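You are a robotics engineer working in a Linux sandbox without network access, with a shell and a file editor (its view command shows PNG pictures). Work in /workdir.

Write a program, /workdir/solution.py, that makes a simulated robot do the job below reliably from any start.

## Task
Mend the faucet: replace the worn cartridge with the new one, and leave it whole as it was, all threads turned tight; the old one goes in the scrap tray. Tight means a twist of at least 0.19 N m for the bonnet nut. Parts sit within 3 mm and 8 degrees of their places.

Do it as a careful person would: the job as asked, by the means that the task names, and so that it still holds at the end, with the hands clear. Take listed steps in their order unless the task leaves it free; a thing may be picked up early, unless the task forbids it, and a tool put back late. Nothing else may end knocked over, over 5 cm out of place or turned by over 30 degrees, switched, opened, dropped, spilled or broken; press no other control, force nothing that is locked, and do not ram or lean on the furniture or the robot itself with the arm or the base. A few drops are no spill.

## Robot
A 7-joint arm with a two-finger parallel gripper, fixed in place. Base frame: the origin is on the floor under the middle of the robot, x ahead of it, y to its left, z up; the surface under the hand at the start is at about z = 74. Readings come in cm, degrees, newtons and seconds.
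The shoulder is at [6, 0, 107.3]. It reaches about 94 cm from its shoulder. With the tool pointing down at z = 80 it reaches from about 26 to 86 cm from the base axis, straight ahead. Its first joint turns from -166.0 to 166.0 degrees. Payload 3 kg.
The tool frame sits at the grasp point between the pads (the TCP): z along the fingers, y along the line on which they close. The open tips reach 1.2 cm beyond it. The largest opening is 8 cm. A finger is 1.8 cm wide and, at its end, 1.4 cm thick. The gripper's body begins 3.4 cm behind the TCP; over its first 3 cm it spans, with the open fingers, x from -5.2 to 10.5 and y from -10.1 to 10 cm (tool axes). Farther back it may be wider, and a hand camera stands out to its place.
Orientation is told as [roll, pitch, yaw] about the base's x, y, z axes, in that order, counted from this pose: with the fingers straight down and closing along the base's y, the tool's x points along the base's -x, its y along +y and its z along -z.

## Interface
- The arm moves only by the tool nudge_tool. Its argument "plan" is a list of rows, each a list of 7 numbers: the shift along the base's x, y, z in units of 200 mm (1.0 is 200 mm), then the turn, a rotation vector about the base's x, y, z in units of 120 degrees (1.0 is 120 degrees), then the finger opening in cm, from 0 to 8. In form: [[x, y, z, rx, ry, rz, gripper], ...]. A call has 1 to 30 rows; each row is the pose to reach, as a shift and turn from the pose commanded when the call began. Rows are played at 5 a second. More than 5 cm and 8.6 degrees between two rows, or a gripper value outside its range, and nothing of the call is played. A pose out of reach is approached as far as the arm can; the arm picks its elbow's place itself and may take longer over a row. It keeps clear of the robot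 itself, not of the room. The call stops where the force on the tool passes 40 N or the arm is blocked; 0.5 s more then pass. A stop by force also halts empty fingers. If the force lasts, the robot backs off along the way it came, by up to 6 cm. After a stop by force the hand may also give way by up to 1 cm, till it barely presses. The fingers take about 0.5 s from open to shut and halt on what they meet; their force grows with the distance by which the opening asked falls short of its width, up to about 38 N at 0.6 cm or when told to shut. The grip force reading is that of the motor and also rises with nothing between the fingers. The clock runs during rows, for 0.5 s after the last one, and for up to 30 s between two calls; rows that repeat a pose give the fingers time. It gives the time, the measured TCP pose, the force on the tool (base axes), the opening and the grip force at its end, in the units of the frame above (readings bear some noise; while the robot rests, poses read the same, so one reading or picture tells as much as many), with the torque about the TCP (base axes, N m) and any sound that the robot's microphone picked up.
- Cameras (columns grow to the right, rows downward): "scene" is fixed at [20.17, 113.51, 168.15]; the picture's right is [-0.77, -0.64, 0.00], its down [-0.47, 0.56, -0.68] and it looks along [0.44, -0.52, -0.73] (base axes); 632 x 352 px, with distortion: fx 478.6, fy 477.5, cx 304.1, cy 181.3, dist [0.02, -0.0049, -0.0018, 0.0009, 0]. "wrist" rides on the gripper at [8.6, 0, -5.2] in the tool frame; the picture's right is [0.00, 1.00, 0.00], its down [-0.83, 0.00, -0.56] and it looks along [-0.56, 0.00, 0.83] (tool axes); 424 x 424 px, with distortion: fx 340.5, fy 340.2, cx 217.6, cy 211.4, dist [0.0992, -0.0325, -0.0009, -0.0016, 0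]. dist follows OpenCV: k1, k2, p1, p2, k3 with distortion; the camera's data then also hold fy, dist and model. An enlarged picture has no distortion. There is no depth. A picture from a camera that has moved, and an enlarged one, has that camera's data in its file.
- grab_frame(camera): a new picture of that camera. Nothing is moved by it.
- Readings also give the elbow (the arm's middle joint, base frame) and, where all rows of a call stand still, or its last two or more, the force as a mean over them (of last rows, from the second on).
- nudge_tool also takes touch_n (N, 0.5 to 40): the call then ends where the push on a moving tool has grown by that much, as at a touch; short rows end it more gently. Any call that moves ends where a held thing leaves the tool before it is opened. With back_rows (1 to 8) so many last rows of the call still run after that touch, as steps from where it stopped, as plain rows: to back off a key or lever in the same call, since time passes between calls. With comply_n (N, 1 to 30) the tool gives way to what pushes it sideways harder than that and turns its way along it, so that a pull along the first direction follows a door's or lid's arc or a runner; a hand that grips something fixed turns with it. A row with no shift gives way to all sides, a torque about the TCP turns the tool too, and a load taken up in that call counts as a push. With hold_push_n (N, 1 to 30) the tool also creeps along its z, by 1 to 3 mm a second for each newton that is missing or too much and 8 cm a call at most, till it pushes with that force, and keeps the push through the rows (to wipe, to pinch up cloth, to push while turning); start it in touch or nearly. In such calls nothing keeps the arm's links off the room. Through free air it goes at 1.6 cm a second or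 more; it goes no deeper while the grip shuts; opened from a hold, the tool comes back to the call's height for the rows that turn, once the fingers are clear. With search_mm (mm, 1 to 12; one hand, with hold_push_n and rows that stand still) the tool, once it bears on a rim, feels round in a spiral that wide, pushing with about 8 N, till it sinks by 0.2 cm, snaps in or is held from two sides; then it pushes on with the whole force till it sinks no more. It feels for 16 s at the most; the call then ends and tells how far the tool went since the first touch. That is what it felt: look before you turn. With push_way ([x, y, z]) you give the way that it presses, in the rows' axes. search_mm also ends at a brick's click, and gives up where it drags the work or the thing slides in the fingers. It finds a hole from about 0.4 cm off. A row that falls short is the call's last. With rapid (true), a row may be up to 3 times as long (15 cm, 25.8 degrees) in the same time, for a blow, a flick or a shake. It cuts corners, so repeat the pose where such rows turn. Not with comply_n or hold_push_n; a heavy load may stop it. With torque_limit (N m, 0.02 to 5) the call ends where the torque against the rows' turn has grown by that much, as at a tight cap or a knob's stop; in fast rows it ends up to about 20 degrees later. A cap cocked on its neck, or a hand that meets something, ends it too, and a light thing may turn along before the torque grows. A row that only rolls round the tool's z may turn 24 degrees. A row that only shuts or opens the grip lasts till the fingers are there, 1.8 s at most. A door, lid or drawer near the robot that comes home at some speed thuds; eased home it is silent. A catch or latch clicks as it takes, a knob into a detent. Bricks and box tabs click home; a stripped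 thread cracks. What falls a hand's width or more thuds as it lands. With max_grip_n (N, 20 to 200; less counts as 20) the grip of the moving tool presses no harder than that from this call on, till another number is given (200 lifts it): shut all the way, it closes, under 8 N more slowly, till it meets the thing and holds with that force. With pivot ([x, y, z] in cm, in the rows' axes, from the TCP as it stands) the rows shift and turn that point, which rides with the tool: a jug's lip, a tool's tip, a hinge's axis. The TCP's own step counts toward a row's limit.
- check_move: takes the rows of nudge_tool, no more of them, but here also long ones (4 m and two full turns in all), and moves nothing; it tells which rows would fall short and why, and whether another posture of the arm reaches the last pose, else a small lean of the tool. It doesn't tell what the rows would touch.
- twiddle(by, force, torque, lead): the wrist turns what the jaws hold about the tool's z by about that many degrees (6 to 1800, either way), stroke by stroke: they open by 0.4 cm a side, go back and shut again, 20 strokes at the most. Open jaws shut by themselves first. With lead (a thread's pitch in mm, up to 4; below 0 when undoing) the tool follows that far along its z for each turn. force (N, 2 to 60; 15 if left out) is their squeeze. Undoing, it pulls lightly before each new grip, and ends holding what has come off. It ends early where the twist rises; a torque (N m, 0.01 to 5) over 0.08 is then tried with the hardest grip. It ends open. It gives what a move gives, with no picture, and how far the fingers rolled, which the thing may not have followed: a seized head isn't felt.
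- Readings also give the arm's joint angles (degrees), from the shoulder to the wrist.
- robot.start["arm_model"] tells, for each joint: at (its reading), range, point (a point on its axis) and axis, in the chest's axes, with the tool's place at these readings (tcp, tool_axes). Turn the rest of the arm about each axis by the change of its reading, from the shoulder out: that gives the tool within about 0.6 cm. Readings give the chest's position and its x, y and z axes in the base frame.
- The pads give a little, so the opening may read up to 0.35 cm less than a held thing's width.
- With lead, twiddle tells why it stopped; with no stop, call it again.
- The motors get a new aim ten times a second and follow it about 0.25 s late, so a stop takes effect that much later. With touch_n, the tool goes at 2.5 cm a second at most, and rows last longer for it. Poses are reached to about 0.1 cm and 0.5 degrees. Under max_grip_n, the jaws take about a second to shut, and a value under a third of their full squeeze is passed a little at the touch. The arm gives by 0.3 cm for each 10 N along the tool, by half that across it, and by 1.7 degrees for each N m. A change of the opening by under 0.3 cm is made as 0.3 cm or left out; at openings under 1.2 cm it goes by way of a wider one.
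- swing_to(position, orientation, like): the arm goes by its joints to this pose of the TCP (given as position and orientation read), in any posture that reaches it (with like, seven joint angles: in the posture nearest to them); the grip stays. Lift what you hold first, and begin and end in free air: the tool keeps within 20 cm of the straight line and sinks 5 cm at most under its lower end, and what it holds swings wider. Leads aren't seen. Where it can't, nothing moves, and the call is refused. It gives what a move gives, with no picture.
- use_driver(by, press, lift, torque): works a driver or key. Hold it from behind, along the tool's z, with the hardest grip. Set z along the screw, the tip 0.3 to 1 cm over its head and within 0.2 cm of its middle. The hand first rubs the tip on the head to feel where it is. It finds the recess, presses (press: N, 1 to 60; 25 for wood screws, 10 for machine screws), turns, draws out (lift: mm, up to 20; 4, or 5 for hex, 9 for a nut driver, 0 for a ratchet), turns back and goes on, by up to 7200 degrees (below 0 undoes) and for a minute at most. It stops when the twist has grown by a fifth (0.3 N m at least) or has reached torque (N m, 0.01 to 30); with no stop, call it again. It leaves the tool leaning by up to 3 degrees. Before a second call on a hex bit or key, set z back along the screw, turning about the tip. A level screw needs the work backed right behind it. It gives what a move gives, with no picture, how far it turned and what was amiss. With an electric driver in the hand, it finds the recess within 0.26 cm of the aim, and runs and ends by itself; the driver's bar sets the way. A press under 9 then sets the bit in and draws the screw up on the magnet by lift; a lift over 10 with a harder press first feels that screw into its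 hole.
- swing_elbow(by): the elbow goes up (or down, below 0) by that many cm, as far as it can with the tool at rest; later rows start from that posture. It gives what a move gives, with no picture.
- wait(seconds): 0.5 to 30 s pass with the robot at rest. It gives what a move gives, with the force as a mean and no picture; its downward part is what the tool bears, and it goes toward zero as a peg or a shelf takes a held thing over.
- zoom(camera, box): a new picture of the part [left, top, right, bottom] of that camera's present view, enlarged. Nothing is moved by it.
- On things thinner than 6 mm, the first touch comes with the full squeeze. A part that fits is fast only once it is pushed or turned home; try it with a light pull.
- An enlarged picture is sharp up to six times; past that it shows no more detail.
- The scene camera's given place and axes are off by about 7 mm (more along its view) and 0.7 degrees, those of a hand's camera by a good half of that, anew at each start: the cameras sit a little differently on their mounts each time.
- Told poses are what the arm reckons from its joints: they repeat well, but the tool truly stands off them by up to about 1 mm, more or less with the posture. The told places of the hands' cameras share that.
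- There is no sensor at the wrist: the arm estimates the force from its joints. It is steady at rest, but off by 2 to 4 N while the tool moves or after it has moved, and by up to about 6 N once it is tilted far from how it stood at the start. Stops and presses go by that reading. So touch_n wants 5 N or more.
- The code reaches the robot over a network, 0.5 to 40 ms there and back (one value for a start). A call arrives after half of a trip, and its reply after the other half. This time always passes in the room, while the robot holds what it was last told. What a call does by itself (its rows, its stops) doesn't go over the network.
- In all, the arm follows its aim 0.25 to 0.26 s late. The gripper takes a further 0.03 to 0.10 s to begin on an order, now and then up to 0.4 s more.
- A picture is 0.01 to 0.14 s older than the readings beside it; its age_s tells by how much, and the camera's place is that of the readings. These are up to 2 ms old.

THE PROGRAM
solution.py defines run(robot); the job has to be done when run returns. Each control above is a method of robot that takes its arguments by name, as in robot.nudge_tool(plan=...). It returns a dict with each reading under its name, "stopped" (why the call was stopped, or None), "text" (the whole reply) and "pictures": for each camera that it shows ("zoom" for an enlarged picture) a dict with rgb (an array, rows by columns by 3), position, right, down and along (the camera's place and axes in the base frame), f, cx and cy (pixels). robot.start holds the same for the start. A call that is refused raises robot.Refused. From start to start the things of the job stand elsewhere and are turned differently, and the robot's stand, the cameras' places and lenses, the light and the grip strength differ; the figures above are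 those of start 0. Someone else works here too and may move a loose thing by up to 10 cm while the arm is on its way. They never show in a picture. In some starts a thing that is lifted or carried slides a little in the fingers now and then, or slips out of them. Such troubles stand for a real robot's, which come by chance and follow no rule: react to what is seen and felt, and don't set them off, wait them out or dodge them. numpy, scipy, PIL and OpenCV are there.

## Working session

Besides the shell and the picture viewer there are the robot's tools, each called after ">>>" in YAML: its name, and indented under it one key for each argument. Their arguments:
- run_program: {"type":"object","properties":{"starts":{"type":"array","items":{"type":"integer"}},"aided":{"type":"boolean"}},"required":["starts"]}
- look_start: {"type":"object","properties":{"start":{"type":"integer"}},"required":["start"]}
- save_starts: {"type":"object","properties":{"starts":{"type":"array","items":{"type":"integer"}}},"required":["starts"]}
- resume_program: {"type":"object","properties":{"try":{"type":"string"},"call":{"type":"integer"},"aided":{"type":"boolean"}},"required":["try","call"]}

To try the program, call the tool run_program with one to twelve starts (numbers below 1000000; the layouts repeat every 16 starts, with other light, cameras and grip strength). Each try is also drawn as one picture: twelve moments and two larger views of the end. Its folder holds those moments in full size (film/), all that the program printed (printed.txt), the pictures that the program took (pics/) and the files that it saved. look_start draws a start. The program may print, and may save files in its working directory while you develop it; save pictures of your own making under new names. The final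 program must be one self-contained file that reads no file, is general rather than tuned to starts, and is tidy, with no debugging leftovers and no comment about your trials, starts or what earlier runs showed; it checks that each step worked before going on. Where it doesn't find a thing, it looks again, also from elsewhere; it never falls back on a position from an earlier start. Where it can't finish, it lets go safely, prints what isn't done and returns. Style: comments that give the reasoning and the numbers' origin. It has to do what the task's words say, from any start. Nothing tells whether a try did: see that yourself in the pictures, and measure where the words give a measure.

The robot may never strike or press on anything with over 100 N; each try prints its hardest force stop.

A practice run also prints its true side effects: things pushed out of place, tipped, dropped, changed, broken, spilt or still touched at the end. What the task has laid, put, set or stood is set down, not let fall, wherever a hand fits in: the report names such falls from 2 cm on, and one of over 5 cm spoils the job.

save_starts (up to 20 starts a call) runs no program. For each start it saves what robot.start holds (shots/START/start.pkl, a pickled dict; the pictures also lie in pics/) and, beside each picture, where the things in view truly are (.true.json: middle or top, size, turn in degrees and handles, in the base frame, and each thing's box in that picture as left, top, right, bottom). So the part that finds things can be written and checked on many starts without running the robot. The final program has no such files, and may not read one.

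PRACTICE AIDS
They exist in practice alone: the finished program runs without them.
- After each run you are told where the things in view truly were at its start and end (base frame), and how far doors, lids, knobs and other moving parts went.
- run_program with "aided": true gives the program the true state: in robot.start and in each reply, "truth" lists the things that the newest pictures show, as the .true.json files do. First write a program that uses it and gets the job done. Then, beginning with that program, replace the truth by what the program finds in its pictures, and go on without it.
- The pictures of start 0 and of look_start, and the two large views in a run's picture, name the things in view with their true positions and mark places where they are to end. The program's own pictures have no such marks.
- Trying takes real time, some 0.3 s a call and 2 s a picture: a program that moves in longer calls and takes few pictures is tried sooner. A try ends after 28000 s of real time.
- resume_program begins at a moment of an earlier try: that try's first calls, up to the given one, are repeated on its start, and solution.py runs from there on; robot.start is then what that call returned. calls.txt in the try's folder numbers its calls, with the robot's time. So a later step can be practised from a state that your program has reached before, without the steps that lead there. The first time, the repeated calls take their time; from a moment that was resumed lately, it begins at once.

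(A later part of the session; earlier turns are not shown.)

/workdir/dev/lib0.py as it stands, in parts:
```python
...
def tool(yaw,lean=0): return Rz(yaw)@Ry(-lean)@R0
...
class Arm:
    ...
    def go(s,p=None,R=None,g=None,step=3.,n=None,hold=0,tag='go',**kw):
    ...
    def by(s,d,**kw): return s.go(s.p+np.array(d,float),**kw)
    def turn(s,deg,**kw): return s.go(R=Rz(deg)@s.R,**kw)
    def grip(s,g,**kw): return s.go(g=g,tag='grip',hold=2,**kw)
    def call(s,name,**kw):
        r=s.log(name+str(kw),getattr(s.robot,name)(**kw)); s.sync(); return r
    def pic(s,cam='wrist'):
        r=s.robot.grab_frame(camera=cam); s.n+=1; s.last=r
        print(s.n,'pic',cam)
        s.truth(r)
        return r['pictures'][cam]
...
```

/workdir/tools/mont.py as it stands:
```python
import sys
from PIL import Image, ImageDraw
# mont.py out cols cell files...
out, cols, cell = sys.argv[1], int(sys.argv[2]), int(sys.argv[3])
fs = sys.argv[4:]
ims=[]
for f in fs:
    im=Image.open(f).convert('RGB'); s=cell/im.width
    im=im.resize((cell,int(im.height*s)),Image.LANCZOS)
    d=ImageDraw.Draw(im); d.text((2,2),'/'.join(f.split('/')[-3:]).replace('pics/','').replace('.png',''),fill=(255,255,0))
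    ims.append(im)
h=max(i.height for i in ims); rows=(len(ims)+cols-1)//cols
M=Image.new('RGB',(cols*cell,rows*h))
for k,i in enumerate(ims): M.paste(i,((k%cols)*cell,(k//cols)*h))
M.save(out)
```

>>> resume_program:
  try: "012_start0"
  call: 144
  aided: true

```text
start 0: the program ran to its end; ended at 300 s after 17 calls; force stops 0; side effects: faucet cartridge is still touched; picture: runs/013_start0/film.png
truly, at the start (base frame, cm): new cartridge middle [73.1, 33.8, 78.1], turned 94.0 degrees; faucet handle middle [61.4, 50.0, 93.2], turned -90.0 degrees; trim dome middle [65.0, 50.0, 88.7], turned -90.0 degrees; scrap tray top [53.7, 34.6, 74.4], turned 100.0 degrees; scrap tray middle [53.7, 34.6, 75.5], turned 100.0 degrees
truly, at the end (base frame, cm): new cartridge middle [41.6, 52.8, 108.4], turned 22.0 degrees; pressure ring middle [36.0, 40.1, 74.4], turned -79.0 degrees; limit ring middle [42.1, 50.0, 74.4], turned -108.0 degrees; faucet handle middle [44.5, 66.0, 75.3], turned -90.0 degrees; bonnet nut middle [31.9, 50.1, 76.4], turned 96.0 degrees; trim dome middle [49.4, 58.1, 77.2], turned -87.0 degrees; worn cartridge middle [53.8, 34.7, 78.5], turned -91.0 degrees; scrap tray top [53.7, 34.6, 74.4], turned 100.0 degrees; scrap tray middle [53.7, 34.6, 75.5], turned 100.0 degrees
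282.9 p [73.09, 33.86, 79.04] o [0.2, 0.1, 3.8] F [0.4, 0.0, 1.0] T [0.09, -0.07, -0.09] w 4.5 0.1 j [24.1, 57.9, 3.9, 70.6, -3.9, 51.7, 24.8]   []
6 grip t 284.2 p [73.06, 33.8, 78.92] o [0.2, 0.2, 3.8] F [-0.7, 0.5, 0.4] T [0.0, -0.17, -0.04] w 2.3 38.2 j [24.0, 58.0, 3.9, 70.6, -3.9, 51.6, 24.7]   []
     | mean force: [-0.53, 0.57, 0.61]
7 pic wrist
       {'name': 'new cartridge', 'centre': [73.0, 33.9, 78.1], 'size': [4.0, 3.5, 8.2], 'yaw': 94.0, 'tilt': 0, 'foot_top_z': [74.0, 82.2]}
8 go t 286.2 p [73.03, 33.83, 98.84] o [0.1, 0.3, 3.8] F [0.3, 0.9, -0.8] T [-0.07, -0.03, 0.01] w 2.3 38.1 j [23.8, 42.6, 4.5, 67.6, -3.0, 70.2, 24.4]   []
9 go t 288.9 p [44.9, 44.99, 104.9] o [0.1, 0.5, 50.0] F [0.9, 0.6, -0.6] T [0.04, 0.14, -0.14] w 2.3 37.8 j [31.2, 9.9, 18.9, 109.7, -3.5, 61.5, 1.5]   []
10 go t 292.3 p [42.0, 52.0, 107.94] o [173.2, -86.3, -63.6] F [-0.4, 4.0, -0.4] T [0.33, -0.07, 0.24] w 2.3 37.9 j [17.7, 16.0, 22.5, 121.9, 103.3, 75.1, -139.8]   []
11 zoom scene [374, 141, 481, 201]
       {'name': 'new cartridge', 'centre': [41.7, 52.8, 108.0], 'size': [4.0, 3.5, 8.2], 'yaw': -161.0, 'tilt': 94, 'foot_top_z': [106.0, 110.0]}
12 go t 297.5 p [41.96, 52.0, 107.94] o [-94.0, -0.5, -160.8] F [-0.4, 2.4, 0.6] T [0.26, 0.13, 0.14] w 2.3 38.1 j [-31.7, 90.7, 91.4, 128.8, 12.4, 12.3, -190.9]   []
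13 zoom scene [374, 141, 481, 201]
       {'name': 'new cartridge', 'centre': [41.7, 52.8, 108.0], 'size': [4.0, 3.5, 8.2], 'yaw': 111.0, 'tilt': 95, 'foot_top_z': [105.7, 110.4]}
14 go t 299.3 p [41.89, 52.01, 108.13] o [-94.0, 40.6, -163.4] F [-0.7, 3.6, -0.5] T [0.43, 0.03, 0.13] w 2.3 37.9 j [-31.5, 98.4, 90.1, 128.7, -16.5, 12.5, -209.8]   []
     | out of reach, approached as far as the arm can: row 6 (row 6: joint 2, 7 at its end (1 is at the shoulder); short by 0.2 cm and 4.0 degrees)
15 zoom scene [374, 141, 481, 201]
       {'name': 'new cartridge', 'centre': [41.6, 52.8, 108.2], 'size': [4.0, 3.5, 8.2], 'yaw': 24.0, 'tilt': 93, 'foot_top_z': [105.3, 111.1]}
16 go t 300.1 p [41.88, 52.01, 108.34] o [-93.2, 44.0, -163.4] F [-0.6, 3.0, -1.8] T [0.49, 0.09, -0.01] w 2.3 38.0 j [-31.4, 98.3, 90.1, 128.7, -19.8, 12.2, -209.9]   []
     | out of reach, approached as far as the arm can: row 1 (row 1: joint 2, 7 at its end (1 is at the shoulder); short by 0.2 cm and 4.0 degrees)
17 zoom scene [374, 141, 481, 201]
       {'name': 'new cartridge', 'centre': [41.6, 52.8, 108.4], 'size': [4.0, 3.5, 8.2], 'yaw': 22.0, 'tilt': 93, 'foot_top_z': [105.6, 111.3]}
```

```bash
cd /workdir; python3 tools/mont.py tmp/m.png 3 640 $(ls runs/013_start0/pics/*.png | tail -6); tail -18 runs/013_start0/calls.txt
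```

```text
144 276.3 s zoom
145 277.5 s nudge_tool
146 280.0 s nudge_tool
147 281.7 s nudge_tool
148 281.7 s grab_frame
149 282.9 s nudge_tool
150 284.2 s nudge_tool
151 284.2 s grab_frame
152 286.2 s nudge_tool
153 288.9 s nudge_tool
154 292.3 s nudge_tool
155 292.3 s zoom
156 297.5 s nudge_tool
157 297.6 s zoom
158 299.3 s nudge_tool
159 299.3 s zoom
160 300.1 s nudge_tool
161 300.1 s zoom
```

View /workdir/tmp/m.png

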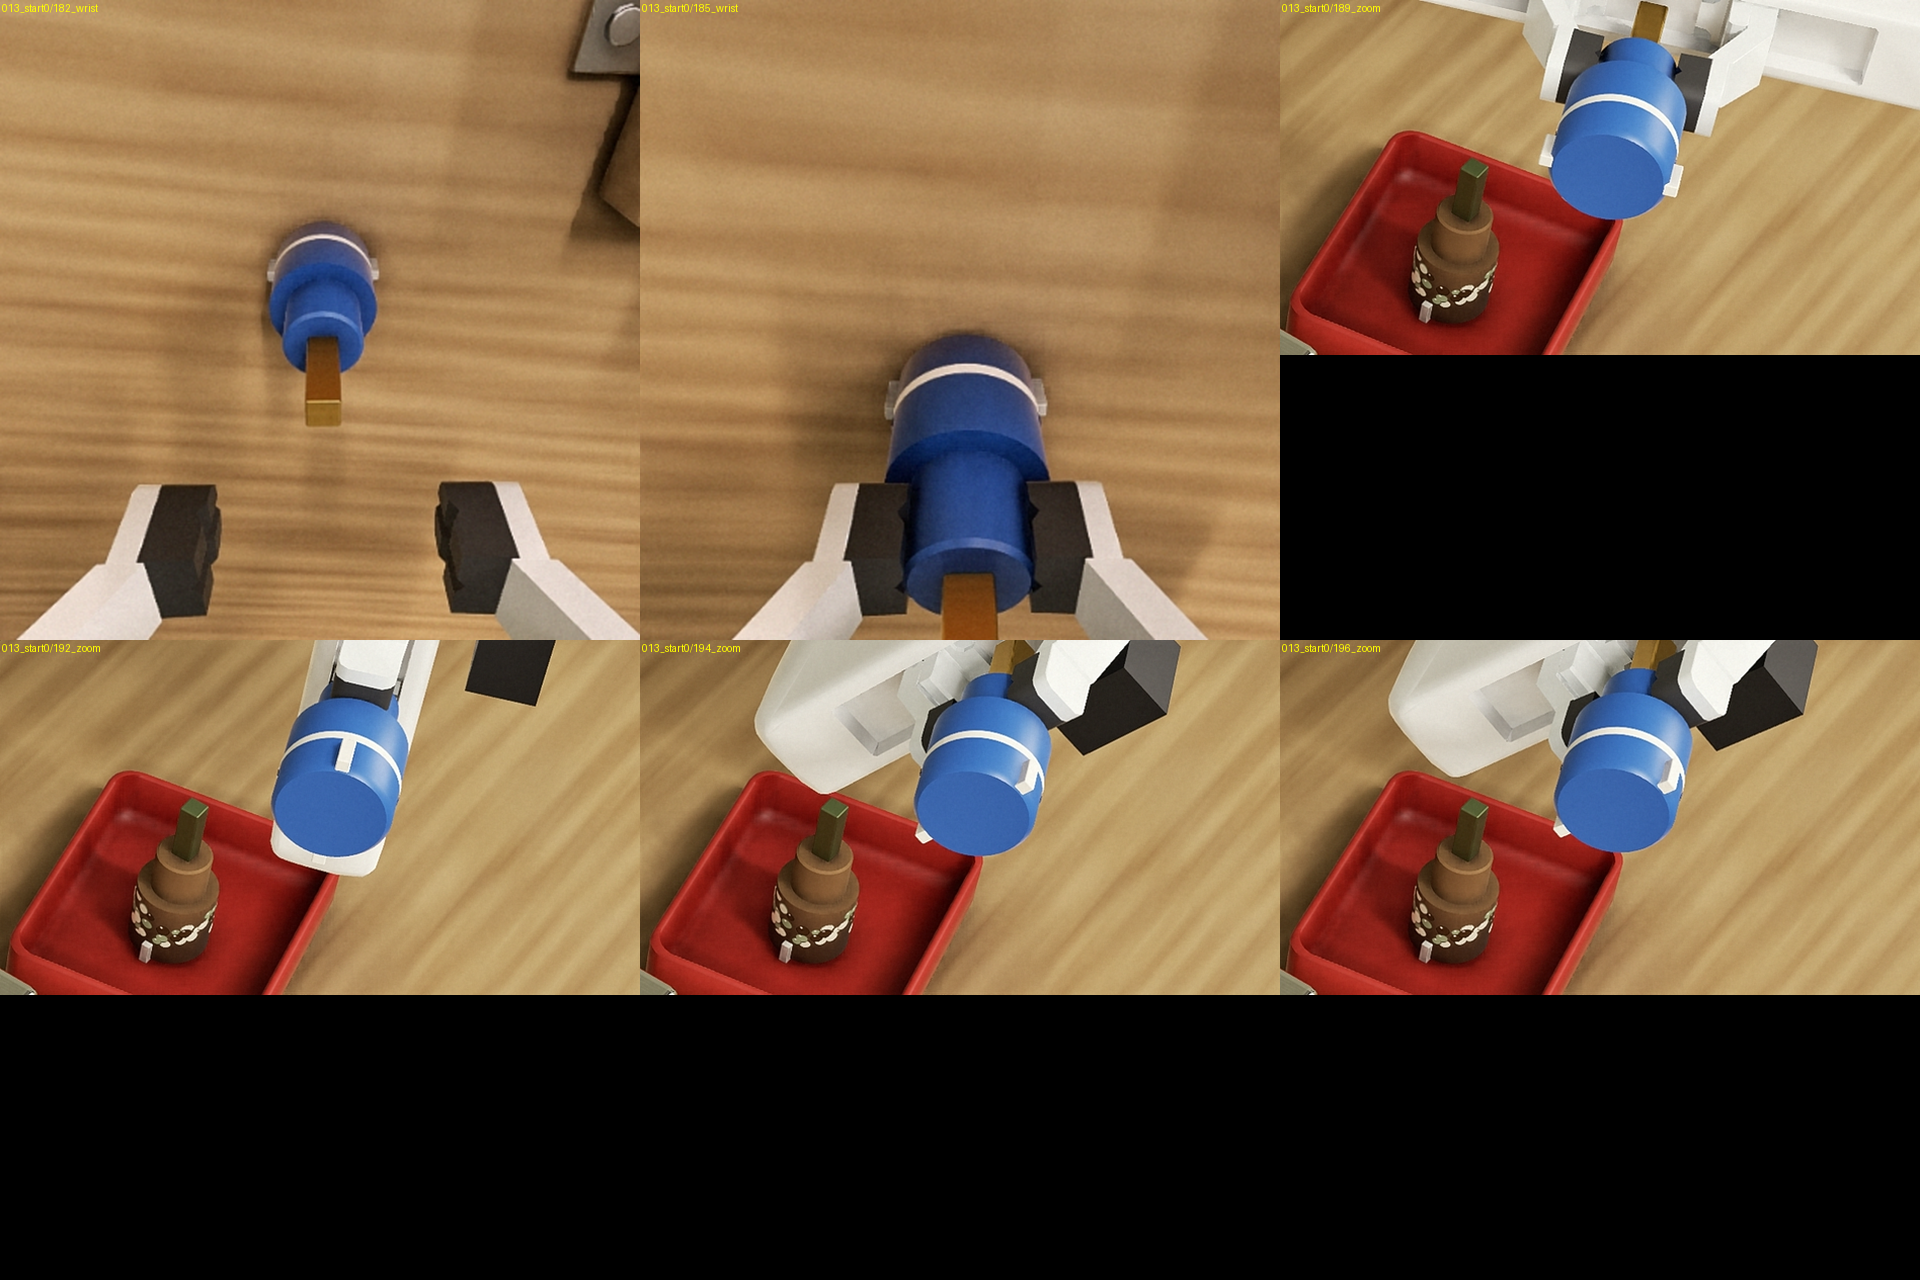

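```bash
cd /workdir; cat > dev/e1.py <<'E'
def run(robot):
    a=Arm(robot,0)
    F=np.array([65,50,0.])
    a.go(F+[0,0,98],tool(0))
    a.go(F+[0,0,93])
    a.pic()
    a.by([0,0,-3],touch_n=6,step=.2)
    a.pic()
    a.grip(4.5); a.by([0,0,8]); a.pic()
    # pressure ring
    a.go([36,40.1,98],tool(40),g=5.5)
    a.go([36,40.1,75.45])
    a.grip(0,max_grip_n=20)
    a.go([36,40.1,98])
    a.go(F+[0,0,97],tool(30))
    a.go(F+[0,0,93]); a.pic()
    a.by([0,0,-3],touch_n=6,step=.2)
    a.pic()
    a.grip(5.5); a.by([0,0,8]); a.pic()
    a.go([31.9,50.1,98],tool(60),g=7)
    a.go([31.9,50.1,79.0])
    a.grip(0,max_grip_n=200)
    a.go([31.9,50.1,101])
    a.go(F+[0,0,101],tool(120))
    a.pic()
    a.go(F+[0,0,96])
    a.by([0,0,-6],touch_n=6,step=.25)
    a.pic()
E
cat dev/lib0.py dev/e1.py > solution.py
```

```text
(no output)
```

>>> resume_program:
  try: "013_start0"
  call: 152
  aided: true

```text
start 0: the program ran to its end; ended at 332 s after 29 calls; force stops 0; side effects: faucet nut is still touched; picture: runs/014_start0/film.png
truly, at the start (base frame, cm): new cartridge middle [73.1, 33.8, 78.1], turned 94.0 degrees; faucet handle middle [61.4, 50.0, 93.2], turned -90.0 degrees; trim dome middle [65.0, 50.0, 88.7], turned -90.0 degrees; scrap tray top [53.7, 34.6, 74.4], turned 100.0 degrees; scrap tray middle [53.7, 34.6, 75.5], turned 100.0 degrees
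truly, at the end (base frame, cm): new cartridge middle [65.0, 50.0, 89.8], turned 91.0 degrees; limit ring middle [42.1, 50.0, 74.4], turned -108.0 degrees; faucet handle middle [44.5, 66.0, 75.3], turned -90.0 degrees; bonnet nut middle [65.0, 50.0, 88.4], turned 156.0 degrees; trim dome middle [49.4, 58.1, 77.2], turned -87.0 degrees; worn cartridge middle [53.8, 34.7, 78.5], turned -91.0 degrees; scrap tray top [53.7, 34.6, 74.4], turned 100.0 degrees; scrap tray middle [53.7, 34.6, 75.5], turned 100.0 degrees
, 8.2], 'yaw': 90.0, 'tilt': 0, 'foot_top_z': [85.7, 93.9]}
       {'name': 'pressure ring', 'centre': [65.0, 50.1, 89.5], 'size': [3.7, 3.7, 0.8], 'yaw': -89.0, 'tilt': 0, 'foot_top_z': [89.1, 89.9]}
18 grip t 313.2 p [64.97, 50.01, 90.52] o [0.1, 0.0, 29.7] F [0.3, -0.1, 1.5] T [-0.08, -0.01, 0.01] w 5.52 0.1 j [34.1, 53.4, 10.2, 61.7, -8.8, 65.5, 14.2]   []
     | mean force: [0.26, -0.31, 1.53]
19 go t 314.3 p [64.95, 50.04, 98.45] o [0.2, 0.0, 29.8] F [-0.5, 0.8, -0.9] T [-0.06, -0.06, -0.12] w 5.52 0.0 j [34.4, 49.6, 10.6, 56.5, -8.2, 74.4, 13.7]   []
20 pic wrist
       {'name': 'new cartridge', 'centre': [65.0, 50.0, 89.8], 'size': [4.0, 3.5, 8.2], 'yaw': 91.0, 'tilt': 0, 'foot_top_z': [85.7, 93.9]}
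       {'name': 'pressure ring', 'centre': [65.0, 50.1, 89.5], 'size': [3.7, 3.7, 0.8], 'yaw': -90.0, 'tilt': 0, 'foot_top_z': [89.1, 89.9]}
21 go t 317.3 p [31.9, 50.01, 97.98] o [-0.5, -0.1, 60.1] F [-0.2, 1.1, -1.0] T [0.03, 0.02, -0.19] w 7.02 0.0 j [39.0, 9.5, 24.3, 121.7, -5.7, 49.7, 6.6]   []
22 go t 319.2 p [31.93, 50.11, 79.03] o [-0.4, 0.0, 60.1] F [-0.2, 0.2, 0.5] T [-0.04, -0.03, -0.16] w 7.02 0.1 j [44.7, 31.8, 16.7, 122.5, -19.7, 28.1, 16.3]   []
23 grip t 320.6 p [31.89, 50.07, 78.97] o [-0.4, -0.1, 60.1] F [0.7, 0.4, 0.5] T [-0.02, 0.12, -0.08] w 4.67 38.1 j [44.7, 31.9, 16.7, 122.6, -19.7, 27.9, 16.4]   []
     | mean force: [0.59, 0.3, 0.55]
24 go t 322.7 p [31.89, 50.07, 100.9] o [-0.3, 0.0, 60.0] F [-0.6, 0.6, -1.7] T [0.0, -0.16, -0.15] w 4.67 38.0 j [37.8, 7.2, 25.6, 119.9, -4.3, 53.8, 5.6]   []
25 go t 325.6 p [65.05, 49.97, 101.01] o [-0.2, -0.1, 120.0] F [-0.9, -0.2, -0.3] T [-0.16, -0.16, -0.19] w 4.67 38.4 j [28.7, 50.6, 22.0, 53.4, -17.2, 78.4, -73.4]   []
26 pic wrist
       {'name': 'bonnet nut', 'centre': [65.0, 50.0, 98.4], 'size': [4.8, 4.8, 4.7], 'yaw': 156.0, 'tilt': 0, 'foot_top_z': [96.0, 100.8]}
27 go t 326.6 p [65.03, 50.0, 96.01] o [-0.4, 0.0, 119.9] F [0.2, 0.8, -0.3] T [-0.17, 0.01, -0.12] w 4.67 38.2 j [28.0, 51.7, 21.6, 58.9, -17.8, 71.9, -72.6]   []
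28 go t 331.5 p [65.03, 49.95, 91.01] o [-0.2, -0.1, 119.9] F [0.0, 0.3, 1.2] T [-0.12, 0.06, 0.02] w 4.67 37.8 j [27.8, 54.4, 21.0, 61.5, -18.4, 66.9, -72.1] STOP stopped in row 22: the force on the tool changed by as much as was asked; the commanded pose now lies on the row's line, as far along as the tool got []
29 pic wrist
       {'name': 'bonnet nut', 'centre': [65.0, 50.0, 88.4], 'size': [4.8, 4.8, 4.7], 'yaw': 156.0, 'tilt': 0, 'foot_top_z': [86.1, 90.8]}
```

```bash
cd /workdir; grep -v "^     | mean" runs/014_start0/printed.txt | head -30 | cut -c1-200; tail -1 runs/014_start0/calls.txt; cat > dev/e1.py <<'E'
def run(robot):
    a=Arm(robot,0)
    F=np.array([65,50,0.])
    for i in range(3):
        r=a.call('twiddle',by=720,lead=1.5,torque=0.35)
        a.pic()
        if r['stopped']: break
E
cat dev/lib0.py dev/e1.py > solution.py
```

```text
1 go t 288.1 p [65.09, 49.95, 98.09] o [-0.1, 0.1, 0.2] F [-0.1, -1.7, -0.8] T [0.26, -0.12, -0.1] w 2.3 37.8 j [37.1, 49.8, 5.6, 56.4, -4.4, 74.2, 41.7]   []
2 go t 289.1 p [65.02, 49.97, 93.03] o [0.0, 0.1, 0.3] F [-0.1, -0.1, 0.9] T [0.06, 0.0, -0.1] w 2.3 38.2 j [37.0, 51.7, 5.5, 60.4, -4.6, 68.1, 41.8]   []
3 pic wrist
       {'name': 'new cartridge', 'centre': [65.0, 50.0, 92.3], 'size': [4.0, 3.5, 8.2], 'yaw': 91.0, 'tilt': 1, 'foot_top_z': [88.1, 96.4]}
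       {'name': 'pressure ring', 'centre': [36.0, 40.1, 74.4], 'size': [3.7, 3.7, 0.8], 'yaw': -79.0, 'tilt': 0, 'foot_top_z': [74.0, 74.8]}
       {'name': 'limit ring', 'centre': [42.1, 50.0, 74.4], 'size': [2.3, 2.3, 0.8], 'yaw': -108.0, 'tilt': 0, 'foot_top_z': [74.0, 74.8]}
       {'name': 'faucet handle', 'centre': [44.5, 66.0, 75.3], 'size': [4.0, 11.2, 2.7], 'yaw': -90.0, 'tilt': 0, 'foot_top_z': [74.0, 76.7]}
       {'name': 'bonnet nut', 'centre': [31.9, 50.1, 76.4], 'size': [4.8, 4.8, 4.7], 'yaw': 96.0, 'tilt': 0, 'foot_top_z': [74.0, 78.7]}
       {'name': 'trim dome', 'centre': [49.4, 58.1, 77.2], 'size': [5.5, 5.5, 6.4], 'yaw': -87.0, 'tilt': 0, 'foot_top_z': [74.0, 80.3]}
       {'name': 'worn cartridge', 'centre': [53.8, 34.7, 78.5], 'size': [4.0, 3.5, 8.2], 'yaw': -91.0, 'tilt': 0, 'foot_top_z': [74.4, 82.6]}
       {'name': 'scrap tray', 'top': [53.7, 34.6, 74.4], 'size': [12.2, 10.2], 'yaw': 100.0}
       {'name': 'scrap tray', 'centre': [53.7, 34.6, 75.5], 'size': [13.0, 11.0, 3.0], 'yaw': 100.0, 'tilt': 0, 'foot_top_z': [74.0, 77.0]}
4 go t 292.9 p [65.07, 49.99, 90.63] o [0.0, 0.1, 0.3] F [-0.1, -0.5, 2.5] T [-0.01, -0.11, -0.05] w 2.3 38.3 j [37.0, 53.3, 5.4, 61.1, -4.7, 65.9, 41.9] STOP stopped in row 15: the force on the tool 
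5 pic wrist
       {'name': 'new cartridge', 'centre': [65.0, 50.0, 89.8], 'size': [4.0, 3.5, 8.2], 'yaw': 91.0, 'tilt': 0, 'foot_top_z': [85.7, 93.9]}
6 grip t 294.2 p [65.07, 49.99, 90.63] o [0.0, 0.1, 0.3] F [0.2, -0.2, 1.9] T [0.0, -0.09, -0.05] w 4.5 0.1 j [37.0, 53.3, 5.4, 61.1, -4.7, 65.9, 41.9]   []
7 go t 295.4 p [65.09, 49.94, 98.53] o [0.0, 0.1, 0.3] F [0.3, 0.3, -0.9] T [-0.02, -0.06, 0.04] w 4.5 0.3 j [37.1, 49.7, 5.5, 55.9, -4.3, 74.8, 41.6]   []
8 pic wrist
9 go t 298.2 p [35.96, 40.05, 97.95] o [0.1, -0.1, 39.7] F [0.9, -0.5, 0.2] T [0.18, 0.09, -0.02] w 5.5 0.0 j [36.2, -1.2, 17.0, 134.6, 0.6, 46.4, 13.0]   []
10 go t 300.3 p [36.0, 40.08, 75.39] o [0.1, 0.1, 39.7] F [1.2, -0.7, 0.3] T [0.05, 0.13, 0.04] w 5.5 0.1 j [41.6, 30.1, 9.1, 134.1, -15.5, 16.8, 24.7]   []
11 grip t 302.2 p [35.95, 40.07, 75.41] o [0.1, 0.0, 39.7] F [1.5, -0.7, 0.1] T [0.09, 0.2, 0.06] w 3.62 17.9 j [41.6, 30.0, 9.1, 134.2, -15.6, 16.7, 24.8]   []
12 go t 304.4 p [35.94, 40.09, 97.93] o [0.1, 0.1, 39.7] F [1.1, 1.2, 0.4] T [-0.11, 0.09, -0.2] w 3.62 18.1 j [34.4, -1.1, 18.7, 134.5, 0.7, 46.6, 13.0]   []
13 go t 307.2 p [64.98, 50.02, 96.96] o [0.1, 0.0, 29.7] F [0.4, -0.2, 0.7] T [0.06, -0.11, -0.06] w 3.62 18.1 j [34.2, 50.1, 10.6, 58.0, -8.4, 72.5, 13.9]   []
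14 go t 308.1 p [64.97, 49.95, 93.04] o [0.2, -0.2, 29.7] F [-0.1, 1.1, 0.6] T [-0.1, 0.01, -0.09] w 3.62 17.8 j [34.1, 51.6, 10.4, 61.2, -8.7, 67.8, 14.1]   []
15 pic wrist
       {'name': 'pressure ring', 'centre': [65.0, 50.0, 92.0], 'size': [3.7, 3.7, 0.8], 'yaw': -89.0, 'tilt': 0, 'foot_top_z': [91.6, 92.4]}
16 go t 311.8 p [64.98, 50.01, 90.52] o [0.2, 0.0, 29.7] F [-0.1, -0.6, 1.4] T [0.01, -0.04, -0.02] w 3.62 17.6 j [34.1, 53.4, 10.2, 61.7, -8.8, 65.5, 14.2] STOP stopped in row 15: the force on the to
17 pic wrist
       {'name': 'new cartridge', 'centre': [65.0, 50.0, 89.8], 'size': [4.0, 3.5, 8.2], 'yaw': 90.0, 'tilt': 0, 'foot_top_z': [85.7, 93.9]}
       {'name': 'pressure ring', 'centre': [65.0, 50.1, 89.5], 'size': [3.7, 3.7, 0.8], 'yaw': -89.0, 'tilt': 0, 'foot_top_z': [89.1, 89.9]}
181 331.6 s grab_frame
```

>>> resume_program:
  try: "014_start0"
  call: 181
  aided: true

```text
start 0: the program ran to its end; ended at 411 s after 4 calls; force stops 0; side effects: none; picture: runs/015_start0/film.png
truly, at the start (base frame, cm): new cartridge middle [73.1, 33.8, 78.1], turned 94.0 degrees; faucet handle middle [61.4, 50.0, 93.2], turned -90.0 degrees; trim dome middle [65.0, 50.0, 88.7], turned -90.0 degrees; scrap tray top [53.7, 34.6, 74.4], turned 100.0 degrees; scrap tray middle [53.7, 34.6, 75.5], turned 100.0 degrees
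truly, at the end (base frame, cm): new cartridge middle [65.0, 50.0, 89.8], turned 91.0 degrees; pressure ring middle [65.0, 50.1, 89.5], turned -90.0 degrees; limit ring middle [42.1, 50.0, 74.4], turned -108.0 degrees; faucet handle middle [44.5, 66.0, 75.3], turned -90.0 degrees; bonnet nut middle [65.0, 50.0, 88.0], turned 157.0 degrees; trim dome middle [49.4, 58.1, 77.2], turned -87.0 degrees; worn cartridge middle [53.8, 34.7, 78.5], turned -91.0 degrees; scrap tray top [53.7, 34.6, 74.4], turned 100.0 degrees; scrap tray middle [53.7, 34.6, 75.5], turned 100.0 degrees
1 twiddle{'by': 720, 'lead': 1.5, 'torque': 0.35} t 373.4 p [65.05, 49.96, 90.66] o [-0.1, -0.5, -60.3] F [1.2, -0.8, -0.4] T [0.05, 0.11, -0.05] w 7.1 0.0 j [44.8, 53.3, -7.4, 61.3, 6.0, 65.9, 98.2]   []
     | mean force: [1.13, -0.8, -0.35] | fingers rolled: 720.0 | strokes: 5
2 pic wrist
       {'name': 'new cartridge', 'centre': [65.0, 50.0, 89.8], 'size': [4.0, 3.5, 8.2], 'yaw': 91.0, 'tilt': 0, 'foot_top_z': [85.7, 93.9]}
       {'name': 'pressure ring', 'centre': [65.0, 50.1, 89.5], 'size': [3.7, 3.7, 0.8], 'yaw': -90.0, 'tilt': 0, 'foot_top_z': [89.1, 89.9]}
       {'name': 'limit ring', 'centre': [42.1, 50.0, 74.4], 'size': [2.3, 2.3, 0.8], 'yaw': -108.0, 'tilt': 0, 'foot_top_z': [74.0, 74.8]}
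       {'name': 'faucet handle', 'centre': [44.5, 66.0, 75.3], 'size': [4.0, 11.2, 2.7], 'yaw': -90.0, 'tilt': 0, 'foot_top_z': [74.0, 76.7]}
       {'name': 'bonnet nut', 'centre': [65.0, 50.0, 88.1], 'size': [4.8, 4.8, 4.7], 'yaw': 156.0, 'tilt': 0, 'foot_top_z': [85.8, 90.5]}
       {'name': 'trim dome', 'centre': [49.4, 58.1, 77.2], 'size': [5.5, 5.5, 6.4], 'yaw': -87.0, 'tilt': 0, 'foot_top_z': [74.0, 80.3]}
       {'name': 'worn cartridge', 'centre': [53.8, 34.7, 78.5], 'size': [4.0, 3.5, 8.2], 'yaw': -91.0, 'tilt': 0, 'foot_top_z': [74.4, 82.6]}
       {'name': 'scrap tray', 'top': [53.7, 34.6, 74.4], 'size': [12.2, 10.2], 'yaw': 100.0}
       {'name': 'scrap tray', 'centre': [53.7, 34.6, 75.5], 'size': [13.0, 11.0, 3.0], 'yaw': 100.0, 'tilt': 0, 'foot_top_z': [74.0, 77.0]}
3 twiddle{'by': 720, 'lead': 1.5, 'torque': 0.35} t 411.2 p [65.09, 49.95, 90.56] o [-0.5, -0.2, -11.4] F [-0.2, -1.3, -0.6] T [0.2, -0.05, -0.13] w 7.15 0.1 j [39.9, 53.3, 0.7, 60.9, -1.1, 66.0, 52.1] STOP the twist at the wrist rose to the torque asked for []
     | mean force: [-0.39, -1.07, -0.43] | fingers rolled: 322.0 | strokes: 4 | stopped: the twist at the wrist rose to the torque asked for
4 pic wrist
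       {'name': 'bonnet nut', 'centre': [65.0, 50.0, 88.0], 'size': [4.8, 4.8, 4.7], 'yaw': 157.0, 'tilt': 0, 'foot_top_z': [85.6, 90.3]}
```

```bash
cd /workdir; tail -1 runs/015_start0/calls.txt; cat > dev/e1.py <<'E'
def run(robot):
    a=Arm(robot,7.1)
    a.go([65,50,90.7],tool(40))
    a.grip(0)
    for i in range(3): a.call('wait',seconds=.5)
    for i in range(24):
        a.turn(-2,hold=2)
        if i%3==2: a.pic()
E
cat dev/lib0.py dev/e1.py > solution.py
```

```text
185 411.2 s grab_frame
```

>>> resume_program:
  try: "015_start0"
  call: 185
  aided: true

```text
start 0: the program ran to its end; ended at 445 s after 37 calls; force stops 0; side effects: faucet nut is still touched; picture: runs/016_start0/film.png
truly, at the start (base frame, cm): new cartridge middle [73.1, 33.8, 78.1], turned 94.0 degrees; faucet handle middle [61.4, 50.0, 93.2], turned -90.0 degrees; trim dome middle [65.0, 50.0, 88.7], turned -90.0 degrees; scrap tray top [53.7, 34.6, 74.4], turned 100.0 degrees; scrap tray middle [53.7, 34.6, 75.5], turned 100.0 degrees
truly, at the end (base frame, cm): new cartridge middle [65.0, 50.0, 89.8], turned 91.0 degrees; limit ring middle [42.1, 50.0, 74.4], turned -108.0 degrees; faucet handle middle [44.5, 66.0, 75.3], turned -90.0 degrees; bonnet nut middle [65.0, 50.0, 88.0], turned 155.0 degrees; trim dome middle [49.4, 58.1, 77.2], turned -87.0 degrees; worn cartridge middle [53.8, 34.7, 78.5], turned -91.0 degrees; scrap tray top [53.7, 34.6, 74.4], turned 100.0 degrees; scrap tray middle [53.7, 34.6, 75.5], turned 100.0 degrees
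4.9, 65.7, 25.1]   []
     | mean force: [1.76, -2.54, -0.01]
21 pic wrist
22 go t 432.5 p [65.03, 49.97, 90.67] o [-0.2, 0.0, 14.8] F [1.8, -3.0, 1.2] T [0.06, 0.02, 0.36] w 4.67 37.4 j [37.3, 53.1, 5.0, 61.4, -4.6, 65.7, 27.4]   []
     | mean force: [1.89, -3.02, 1.0]
23 go t 433.7 p [65.02, 49.96, 90.67] o [-0.2, 0.0, 13.1] F [2.2, -3.5, 1.2] T [0.06, 0.04, 0.53] w 4.67 36.8 j [37.4, 53.0, 4.7, 61.5, -4.3, 65.7, 28.9]   []
     | mean force: [2.12, -3.28, 1.21]
24 go t 434.8 p [65.0, 49.95, 90.69] o [-0.2, 0.0, 11.3] F [3.0, -4.0, 0.4] T [0.22, 0.17, 0.54] w 4.67 37.1 j [37.6, 53.0, 4.5, 61.5, -4.1, 65.7, 30.7]   []
     | mean force: [2.91, -3.83, 0.47]
25 pic wrist
26 go t 436.0 p [64.97, 49.94, 90.69] o [-0.2, 0.0, 9.3] F [1.1, -2.9, 0.8] T [0.06, -0.03, 0.51] w 4.69 37.9 j [37.8, 52.9, 4.2, 61.6, -3.8, 65.7, 32.6]   []
     | mean force: [1.21, -2.98, 0.54]
27 go t 437.1 p [65.01, 49.95, 90.68] o [-0.2, 0.1, 7.2] F [1.0, -3.7, 0.4] T [0.24, 0.02, 0.56] w 4.7 37.7 j [38.0, 53.1, 3.8, 61.3, -3.5, 65.9, 34.6]   []
     | mean force: [1.19, -3.29, 0.49]
28 go t 438.3 p [64.97, 49.95, 90.68] o [-0.1, 0.1, 4.9] F [1.8, -2.9, 0.5] T [0.03, 0.1, 0.37] w 4.71 38.1 j [38.2, 53.0, 3.5, 61.5, -3.1, 65.8, 36.7]   []
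     | mean force: [1.53, -3.08, 0.54]
29 pic wrist
30 go t 439.4 p [65.04, 49.95, 90.68] o [-0.2, 0.1, 3.2] F [1.9, -3.1, -0.4] T [-0.02, -0.03, 0.37] w 4.71 38.6 j [38.3, 53.1, 3.2, 61.2, -2.9, 66.0, 38.3]   []
     | mean force: [1.09, -3.13, -0.22]
31 go t 440.6 p [65.0, 49.95, 90.68] o [-0.1, 0.2, 1.3] F [1.3, -2.7, 0.7] T [-0.1, -0.04, 0.44] w 4.71 37.6 j [38.5, 53.1, 2.9, 61.3, -2.6, 65.9, 40.1]   []
     | mean force: [1.18, -2.87, 0.65]
32 go t 441.7 p [64.98, 49.95, 90.68] o [-0.1, 0.2, -0.8] F [0.4, -0.8, -0.1] T [0.03, 0.15, 0.37] w 4.71 37.9 j [38.7, 53.0, 2.6, 61.4, -2.2, 65.9, 42.0]   []
     | mean force: [0.57, -0.84, -0.01]
33 pic wrist
34 go t 442.9 p [65.03, 49.95, 90.68] o [0.1, -0.2, -3.2] F [2.4, 0.7, 0.1] T [-0.01, 0.04, 0.3] w 4.7 37.8 j [38.9, 52.7, 2.2, 62.1, -2.0, 65.1, 44.2]   []
     | mean force: [2.22, 0.6, 0.15]
35 go t 444.0 p [64.97, 49.96, 90.68] o [0.0, -0.2, -5.1] F [0.9, -3.0, 1.5] T [0.11, -0.01, 0.26] w 4.67 37.5 j [39.2, 52.6, 1.8, 62.1, -1.8, 65.1, 46.2]   []
     | mean force: [0.98, -2.97, 1.54]
36 go t 445.2 p [64.95, 49.96, 90.68] o [0.0, -0.1, -7.1] F [-2.6, -4.2, 0.2] T [0.07, 0.02, 0.12] w 4.66 36.0 j [39.4, 52.7, 1.5, 62.0, -1.5, 65.3, 48.1]   []
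     | mean force: [-1.64, -3.32, 0.06]
37 pic wrist
```

```bash
cd /workdir; cat runs/016_start0/printed.txt | grep -v "mean force: [^|]*$" | grep -v "name': '[^b]" | cut -c1-200
```

```text
1 go t 413.1 p [65.02, 50.07, 90.68] o [0.1, 0.1, 40.3] F [-0.2, 0.3, 0.2] T [0.06, -0.02, -0.14] w 7.15 0.1 j [34.8, 53.5, 9.2, 61.1, -7.9, 66.1, 3.2]   []
2 grip t 414.5 p [65.05, 49.99, 90.66] o [0.1, 0.1, 40.3] F [1.7, -2.4, 0.0] T [0.05, 0.06, -0.06] w 4.71 37.7 j [34.7, 53.5, 9.2, 61.1, -8.0, 66.1, 3.2]   []
3 wait{'seconds': 0.5} t 415.5 p [65.05, 49.99, 90.66] o [0.1, 0.1, 40.3] F [1.8, -2.3, -0.2] T [0.05, 0.07, -0.05] w 4.71 38.3 j [34.7, 53.5, 9.2, 61.1, -8.0, 66.1, 3.2]   []
4 wait{'seconds': 0.5} t 416.5 p [65.05, 49.99, 90.66] o [0.1, 0.1, 40.3] F [1.7, -2.3, -0.1] T [0.06, 0.04, -0.04] w 4.71 38.3 j [34.7, 53.5, 9.2, 61.1, -8.0, 66.1, 3.2]   []
5 wait{'seconds': 0.5} t 417.6 p [65.05, 49.99, 90.66] o [0.1, 0.1, 40.3] F [2.1, -2.4, -0.1] T [0.05, 0.08, -0.06] w 4.71 38.6 j [34.7, 53.5, 9.2, 61.1, -8.0, 66.1, 3.2]   []
6 go t 418.7 p [65.05, 49.99, 90.66] o [0.1, 0.1, 38.9] F [2.1, -1.7, 0.4] T [-0.11, 0.01, 0.27] w 4.71 37.5 j [34.9, 53.4, 9.0, 61.1, -7.8, 66.0, 4.5]   []
7 go t 419.8 p [65.07, 50.0, 90.66] o [0.0, 0.0, 37.3] F [2.4, -2.2, 0.4] T [0.03, -0.09, 0.47] w 4.71 38.2 j [35.1, 53.4, 8.7, 61.2, -7.7, 66.0, 6.1]   []
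8 go t 421.0 p [65.01, 49.95, 90.66] o [0.0, 0.0, 35.1] F [2.3, -1.0, 0.4] T [-0.07, 0.19, 0.45] w 4.71 37.8 j [35.2, 53.2, 8.3, 61.5, -7.4, 65.8, 8.2]   []
9 pic wrist
       {'name': 'bonnet nut', 'centre': [65.0, 50.0, 88.0], 'size': [4.8, 4.8, 4.7], 'yaw': 155.0, 'tilt': 0, 'foot_top_z': [85.6, 90.3]}
10 go t 422.2 p [65.02, 49.96, 90.66] o [0.0, 0.0, 32.9] F [2.6, -0.7, 0.2] T [-0.01, 0.04, 0.35] w 4.7 37.5 j [35.5, 53.2, 8.0, 61.5, -7.0, 65.8, 10.2]   []
11 go t 423.3 p [65.03, 49.97, 90.66] o [0.0, 0.0, 30.8] F [0.9, -2.1, -0.2] T [0.01, -0.06, 0.21] w 4.69 37.6 j [35.7, 53.2, 7.6, 61.4, -6.7, 65.8, 12.3]   []
12 go t 424.4 p [65.04, 49.97, 90.67] o [0.0, 0.0, 28.9] F [2.7, -1.8, 0.2] T [-0.02, 0.03, 0.33] w 4.67 37.2 j [35.9, 53.2, 7.3, 61.4, -6.5, 65.8, 14.0]   []
13 pic wrist
14 go t 425.6 p [65.05, 49.98, 90.67] o [-0.1, 0.0, 27.3] F [4.2, -3.5, -0.2] T [0.01, 0.12, 0.36] w 4.67 36.9 j [36.0, 53.2, 7.0, 61.3, -6.2, 65.8, 15.6]   []
15 go t 426.8 p [65.06, 49.98, 90.67] o [-0.1, 0.0, 25.4] F [1.8, -3.3, 0.9] T [-0.03, -0.05, 0.37] w 4.67 36.9 j [36.2, 53.2, 6.7, 61.3, -6.0, 65.8, 17.3]   []
16 go t 427.9 p [65.06, 49.98, 90.67] o [-0.2, 0.0, 23.5] F [1.6, -2.6, 0.7] T [0.02, -0.05, 0.61] w 4.67 36.7 j [36.4, 53.2, 6.4, 61.3, -5.8, 65.8, 19.2]   []
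17 pic wrist
18 go t 429.1 p [65.06, 49.98, 90.67] o [-0.2, -0.1, 21.2] F [1.2, -3.3, 1.1] T [0.16, 0.1, 0.38] w 4.67 37.1 j [36.7, 53.2, 6.0, 61.4, -5.5, 65.8, 21.4]   []
19 go t 430.2 p [65.05, 49.97, 90.66] o [-0.1, 0.0, 19.1] F [2.4, -2.8, -0.3] T [0.17, 0.13, 0.4] w 4.67 37.6 j [36.8, 53.1, 5.7, 61.4, -5.1, 65.7, 23.3]   []
20 go t 431.4 p [65.04, 49.97, 90.66] o [-0.2, 0.0, 17.2] F [1.8, -2.5, 0.0] T [-0.04, 0.03, 0.31] w 4.67 37.4 j [37.0, 53.1, 5.4, 61.4, -4.9, 65.7, 25.1]   []
21 pic wrist
22 go t 432.5 p [65.03, 49.97, 90.67] o [-0.2, 0.0, 14.8] F [1.8, -3.0, 1.2] T [0.06, 0.02, 0.36] w 4.67 37.4 j [37.3, 53.1, 5.0, 61.4, -4.6, 65.7, 27.4]   []
23 go t 433.7 p [65.02, 49.96, 90.67] o [-0.2, 0.0, 13.1] F [2.2, -3.5, 1.2] T [0.06, 0.04, 0.53] w 4.67 36.8 j [37.4, 53.0, 4.7, 61.5, -4.3, 65.7, 28.9]   []
24 go t 434.8 p [65.0, 49.95, 90.69] o [-0.2, 0.0, 11.3] F [3.0, -4.0, 0.4] T [0.22, 0.17, 0.54] w 4.67 37.1 j [37.6, 53.0, 4.5, 61.5, -4.1, 65.7, 30.7]   []
25 pic wrist
26 go t 436.0 p [64.97, 49.94, 90.69] o [-0.2, 0.0, 9.3] F [1.1, -2.9, 0.8] T [0.06, -0.03, 0.51] w 4.69 37.9 j [37.8, 52.9, 4.2, 61.6, -3.8, 65.7, 32.6]   []
27 go t 437.1 p [65.01, 49.95, 90.68] o [-0.2, 0.1, 7.2] F [1.0, -3.7, 0.4] T [0.24, 0.02, 0.56] w 4.7 37.7 j [38.0, 53.1, 3.8, 61.3, -3.5, 65.9, 34.6]   []
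28 go t 438.3 p [64.97, 49.95, 90.68] o [-0.1, 0.1, 4.9] F [1.8, -2.9, 0.5] T [0.03, 0.1, 0.37] w 4.71 38.1 j [38.2, 53.0, 3.5, 61.5, -3.1, 65.8, 36.7]   []
29 pic wrist
30 go t 439.4 p [65.04, 49.95, 90.68] o [-0.2, 0.1, 3.2] F [1.9, -3.1, -0.4] T [-0.02, -0.03, 0.37] w 4.71 38.6 j [38.3, 53.1, 3.2, 61.2, -2.9, 66.0, 38.3]   []
31 go t 440.6 p [65.0, 49.95, 90.68] o [-0.1, 0.2, 1.3] F [1.3, -2.7, 0.7] T [-0.1, -0.04, 0.44] w 4.71 37.6 j [38.5, 53.1, 2.9, 61.3, -2.6, 65.9, 40.1]   []
32 go t 441.7 p [64.98, 49.95, 90.68] o [-0.1, 0.2, -0.8] F [0.4, -0.8, -0.1] T [0.03, 0.15, 0.37] w 4.71 37.9 j [38.7, 53.0, 2.6, 61.4, -2.2, 65.9, 42.0]   []
33 pic wrist
34 go t 442.9 p [65.03, 49.95, 90.68] o [0.1, -0.2, -3.2] F [2.4, 0.7, 0.1] T [-0.01, 0.04, 0.3] w 4.7 37.8 j [38.9, 52.7, 2.2, 62.1, -2.0, 65.1, 44.2]   []
35 go t 444.0 p [64.97, 49.96, 90.68] o [0.0, -0.2, -5.1] F [0.9, -3.0, 1.5] T [0.11, -0.01, 0.26] w 4.67 37.5 j [39.2, 52.6, 1.8, 62.1, -1.8, 65.1, 46.2]   []
36 go t 445.2 p [64.95, 49.96, 90.68] o [0.0, -0.1, -7.1] F [-2.6, -4.2, 0.2] T [0.07, 0.02, 0.12] w 4.66 36.0 j [39.4, 52.7, 1.5, 62.0, -1.5, 65.3, 48.1]   []
37 pic wrist
```

```bash
cd /workdir; cat > dev/e1.py <<'E'
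def run(robot):
    a=Arm(robot,7.1)
    F=np.array([65,50,0.])
    a.go([65,50,98],tool(0))
    a.go([42.1,50,98],tool(60),g=4)
    a.go([42.1,50,75.4])
    a.grip(0,max_grip_n=20)
    a.go([42.1,50,98])
    a.go(F+[0,0,97],tool(30))
    a.go(F+[0,0,94]); a.pic()
    a.by([0,0,-2],touch_n=6,step=.2)
    a.pic()
    a.grip(4); a.by([0,0,8]); a.pic()
    a.go([49.4,58.1,100],tool(90),g=7.5)
    a.go([49.4,58.1,79.2])
    a.grip(0,max_grip_n=200)
    a.go([49.4,58.1,101])
    a.go(F+[0,0,101],tool(30)); a.pic()
    a.go(F+[0,0,97])
    a.by([0,0,-7],touch_n=6,step=.25)
    a.pic()
    for i in range(8):
        r=a.by([0,0,-.15],hold=2); a.pic()
        if r['contact_force'][2]>25: break
    a.grip(7.5); a.by([0,0,8]); a.pic()
    a.go([48.1,66,100],tool(0),g=6)
    a.go([48.1,66,75.4])
    a.grip(0)
    a.go([48.1,66,98])
    a.go(F+[0,0,98]); a.pic()
    a.go(F+[0,0,96])
    a.by([0,0,-4],touch_n=6,step=.2)
    a.pic()
    a.grip(6); a.by([0,0,8]); a.pic()
E
cat dev/lib0.py dev/e1.py > solution.py
```

```text
(no output)
```

>>> resume_program:
  try: "015_start0"
  call: 185
  aided: true

```text
start 0: the program ran to its end; ended at 475 s after 53 calls; force stops 1, the hardest at 61 N; side effects: none; picture: runs/017_start0/film.png
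truly, at the start (base frame, cm): new cartridge middle [73.1, 33.8, 78.1], turned 94.0 degrees; faucet handle middle [61.4, 50.0, 93.2], turned -90.0 degrees; trim dome middle [65.0, 50.0, 88.7], turned -90.0 degrees; scrap tray top [53.7, 34.6, 74.4], turned 100.0 degrees; scrap tray middle [53.7, 34.6, 75.5], turned 100.0 degrees
truly, at the end (base frame, cm): limit ring middle [37.2, 42.3, 74.4], turned -108.0 degrees; faucet handle middle [61.4, 50.0, 93.3], turned -89.0 degrees; trim dome middle [65.0, 50.0, 88.7], turned -147.0 degrees; worn cartridge middle [53.8, 34.7, 78.5], turned -91.0 degrees; scrap tray top [53.7, 34.6, 74.4], turned 100.0 degrees; scrap tray middle [53.7, 34.6, 75.5], turned 100.0 degrees
3.3]   []
     | mean force: [0.19, -0.16, -0.42]
40 go t 457.6 p [64.97, 50.05, 97.55] o [-0.1, -0.3, 29.9] F [0.0, -0.3, 0.2] T [0.12, -0.01, -0.06] w 7.51 0.2 j [35.8, 49.5, 8.0, 57.9, -6.5, 72.8, 13.1]   []
41 pic wrist
42 go t 459.8 p [48.05, 66.02, 100.04] o [0.1, -0.3, -0.1] F [0.4, -0.2, -0.7] T [0.11, 0.01, -0.12] w 6.01 0.0 j [54.8, 52.6, 5.5, 48.5, -4.7, 78.7, 59.2]   []
43 go t 462.2 p [48.03, 66.05, 75.44] o [0.2, -0.2, 0.1] F [0.2, 0.4, 0.9] T [-0.01, 0.04, -0.08] w 6.01 0.0 j [55.1, 71.2, 4.7, 51.4, -5.3, 57.3, 59.3]   []
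44 grip t 463.5 p [48.01, 66.04, 75.39] o [0.2, -0.2, 0.1] F [1.0, -0.3, -0.7] T [0.15, 0.06, -0.21] w 4.0 38.2 j [55.1, 71.2, 4.6, 51.4, -5.3, 57.3, 59.4]   []
     | mean force: [0.98, -0.45, -0.58]
45 go t 465.6 p [47.98, 66.05, 97.92] o [0.1, -0.2, 0.1] F [0.1, 0.4, -1.3] T [-0.07, 0.1, -0.28] w 4.0 38.3 j [54.8, 52.7, 5.3, 51.5, -4.5, 75.8, 59.0]   []
46 go t 467.8 p [64.87, 50.15, 97.99] o [0.2, -0.2, 0.1] F [-0.8, 0.4, -0.2] T [-0.08, -0.17, -0.18] w 4.0 38.0 j [38.5, 49.0, 3.4, 57.8, -2.6, 72.9, 41.3]   []
47 pic wrist
       {'name': 'faucet handle', 'centre': [61.4, 50.1, 97.9], 'size': [4.0, 11.2, 2.7], 'yaw': -89.0, 'tilt': 0, 'foot_top_z': [96.6, 99.3]}
48 go t 468.6 p [64.88, 50.08, 96.05] o [0.2, -0.3, 0.1] F [0.0, -0.8, -1.5] T [0.06, -0.01, -0.1] w 4.0 37.6 j [38.4, 49.6, 3.3, 59.6, -2.7, 70.5, 41.4]   []
49 go t 472.2 p [64.96, 50.04, 93.46] o [0.2, -0.2, 0.1] F [-0.8, -0.7, 1.3] T [-0.02, -0.12, -0.02] w 4.0 37.7 j [38.4, 51.0, 3.3, 61.0, -2.8, 67.8, 41.4] STOP stopped in row 16: the force on the tool changed by as much as was asked; the commanded pose now lies on the row's line, as far along as the tool got []
50 pic wrist
       {'name': 'new cartridge', 'centre': [65.0, 50.1, 89.8], 'size': [4.0, 3.5, 8.2], 'yaw': 91.0, 'tilt': 0, 'foot_top_z': [85.7, 93.9]}
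       {'name': 'faucet handle', 'centre': [61.4, 50.0, 93.4], 'size': [4.0, 11.2, 2.7], 'yaw': -89.0, 'tilt': 0, 'foot_top_z': [92.1, 94.8]}
51 grip t 473.6 p [64.95, 50.04, 93.46] o [0.2, -0.2, 0.1] F [-1.0, 0.0, 1.3] T [-0.03, -0.13, -0.01] w 6.0 0.0 j [38.4, 51.0, 3.3, 61.0, -2.8, 67.8, 41.4]   []
     | mean force: [-0.83, -0.23, 1.26]
52 go t 474.7 p [64.9, 50.04, 101.43] o [0.1, -0.2, 0.1] F [0.1, -0.5, -0.5] T [0.05, 0.03, -0.14] w 6.0 0.0 j [38.5, 48.5, 3.4, 53.7, -2.6, 77.6, 41.2]   []
53 pic wrist
       {'name': 'faucet handle', 'centre': [61.4, 50.0, 93.3], 'size': [4.0, 11.2, 2.7], 'yaw': -89.0, 'tilt': 3, 'foot_top_z': [91.6, 94.9]}
```

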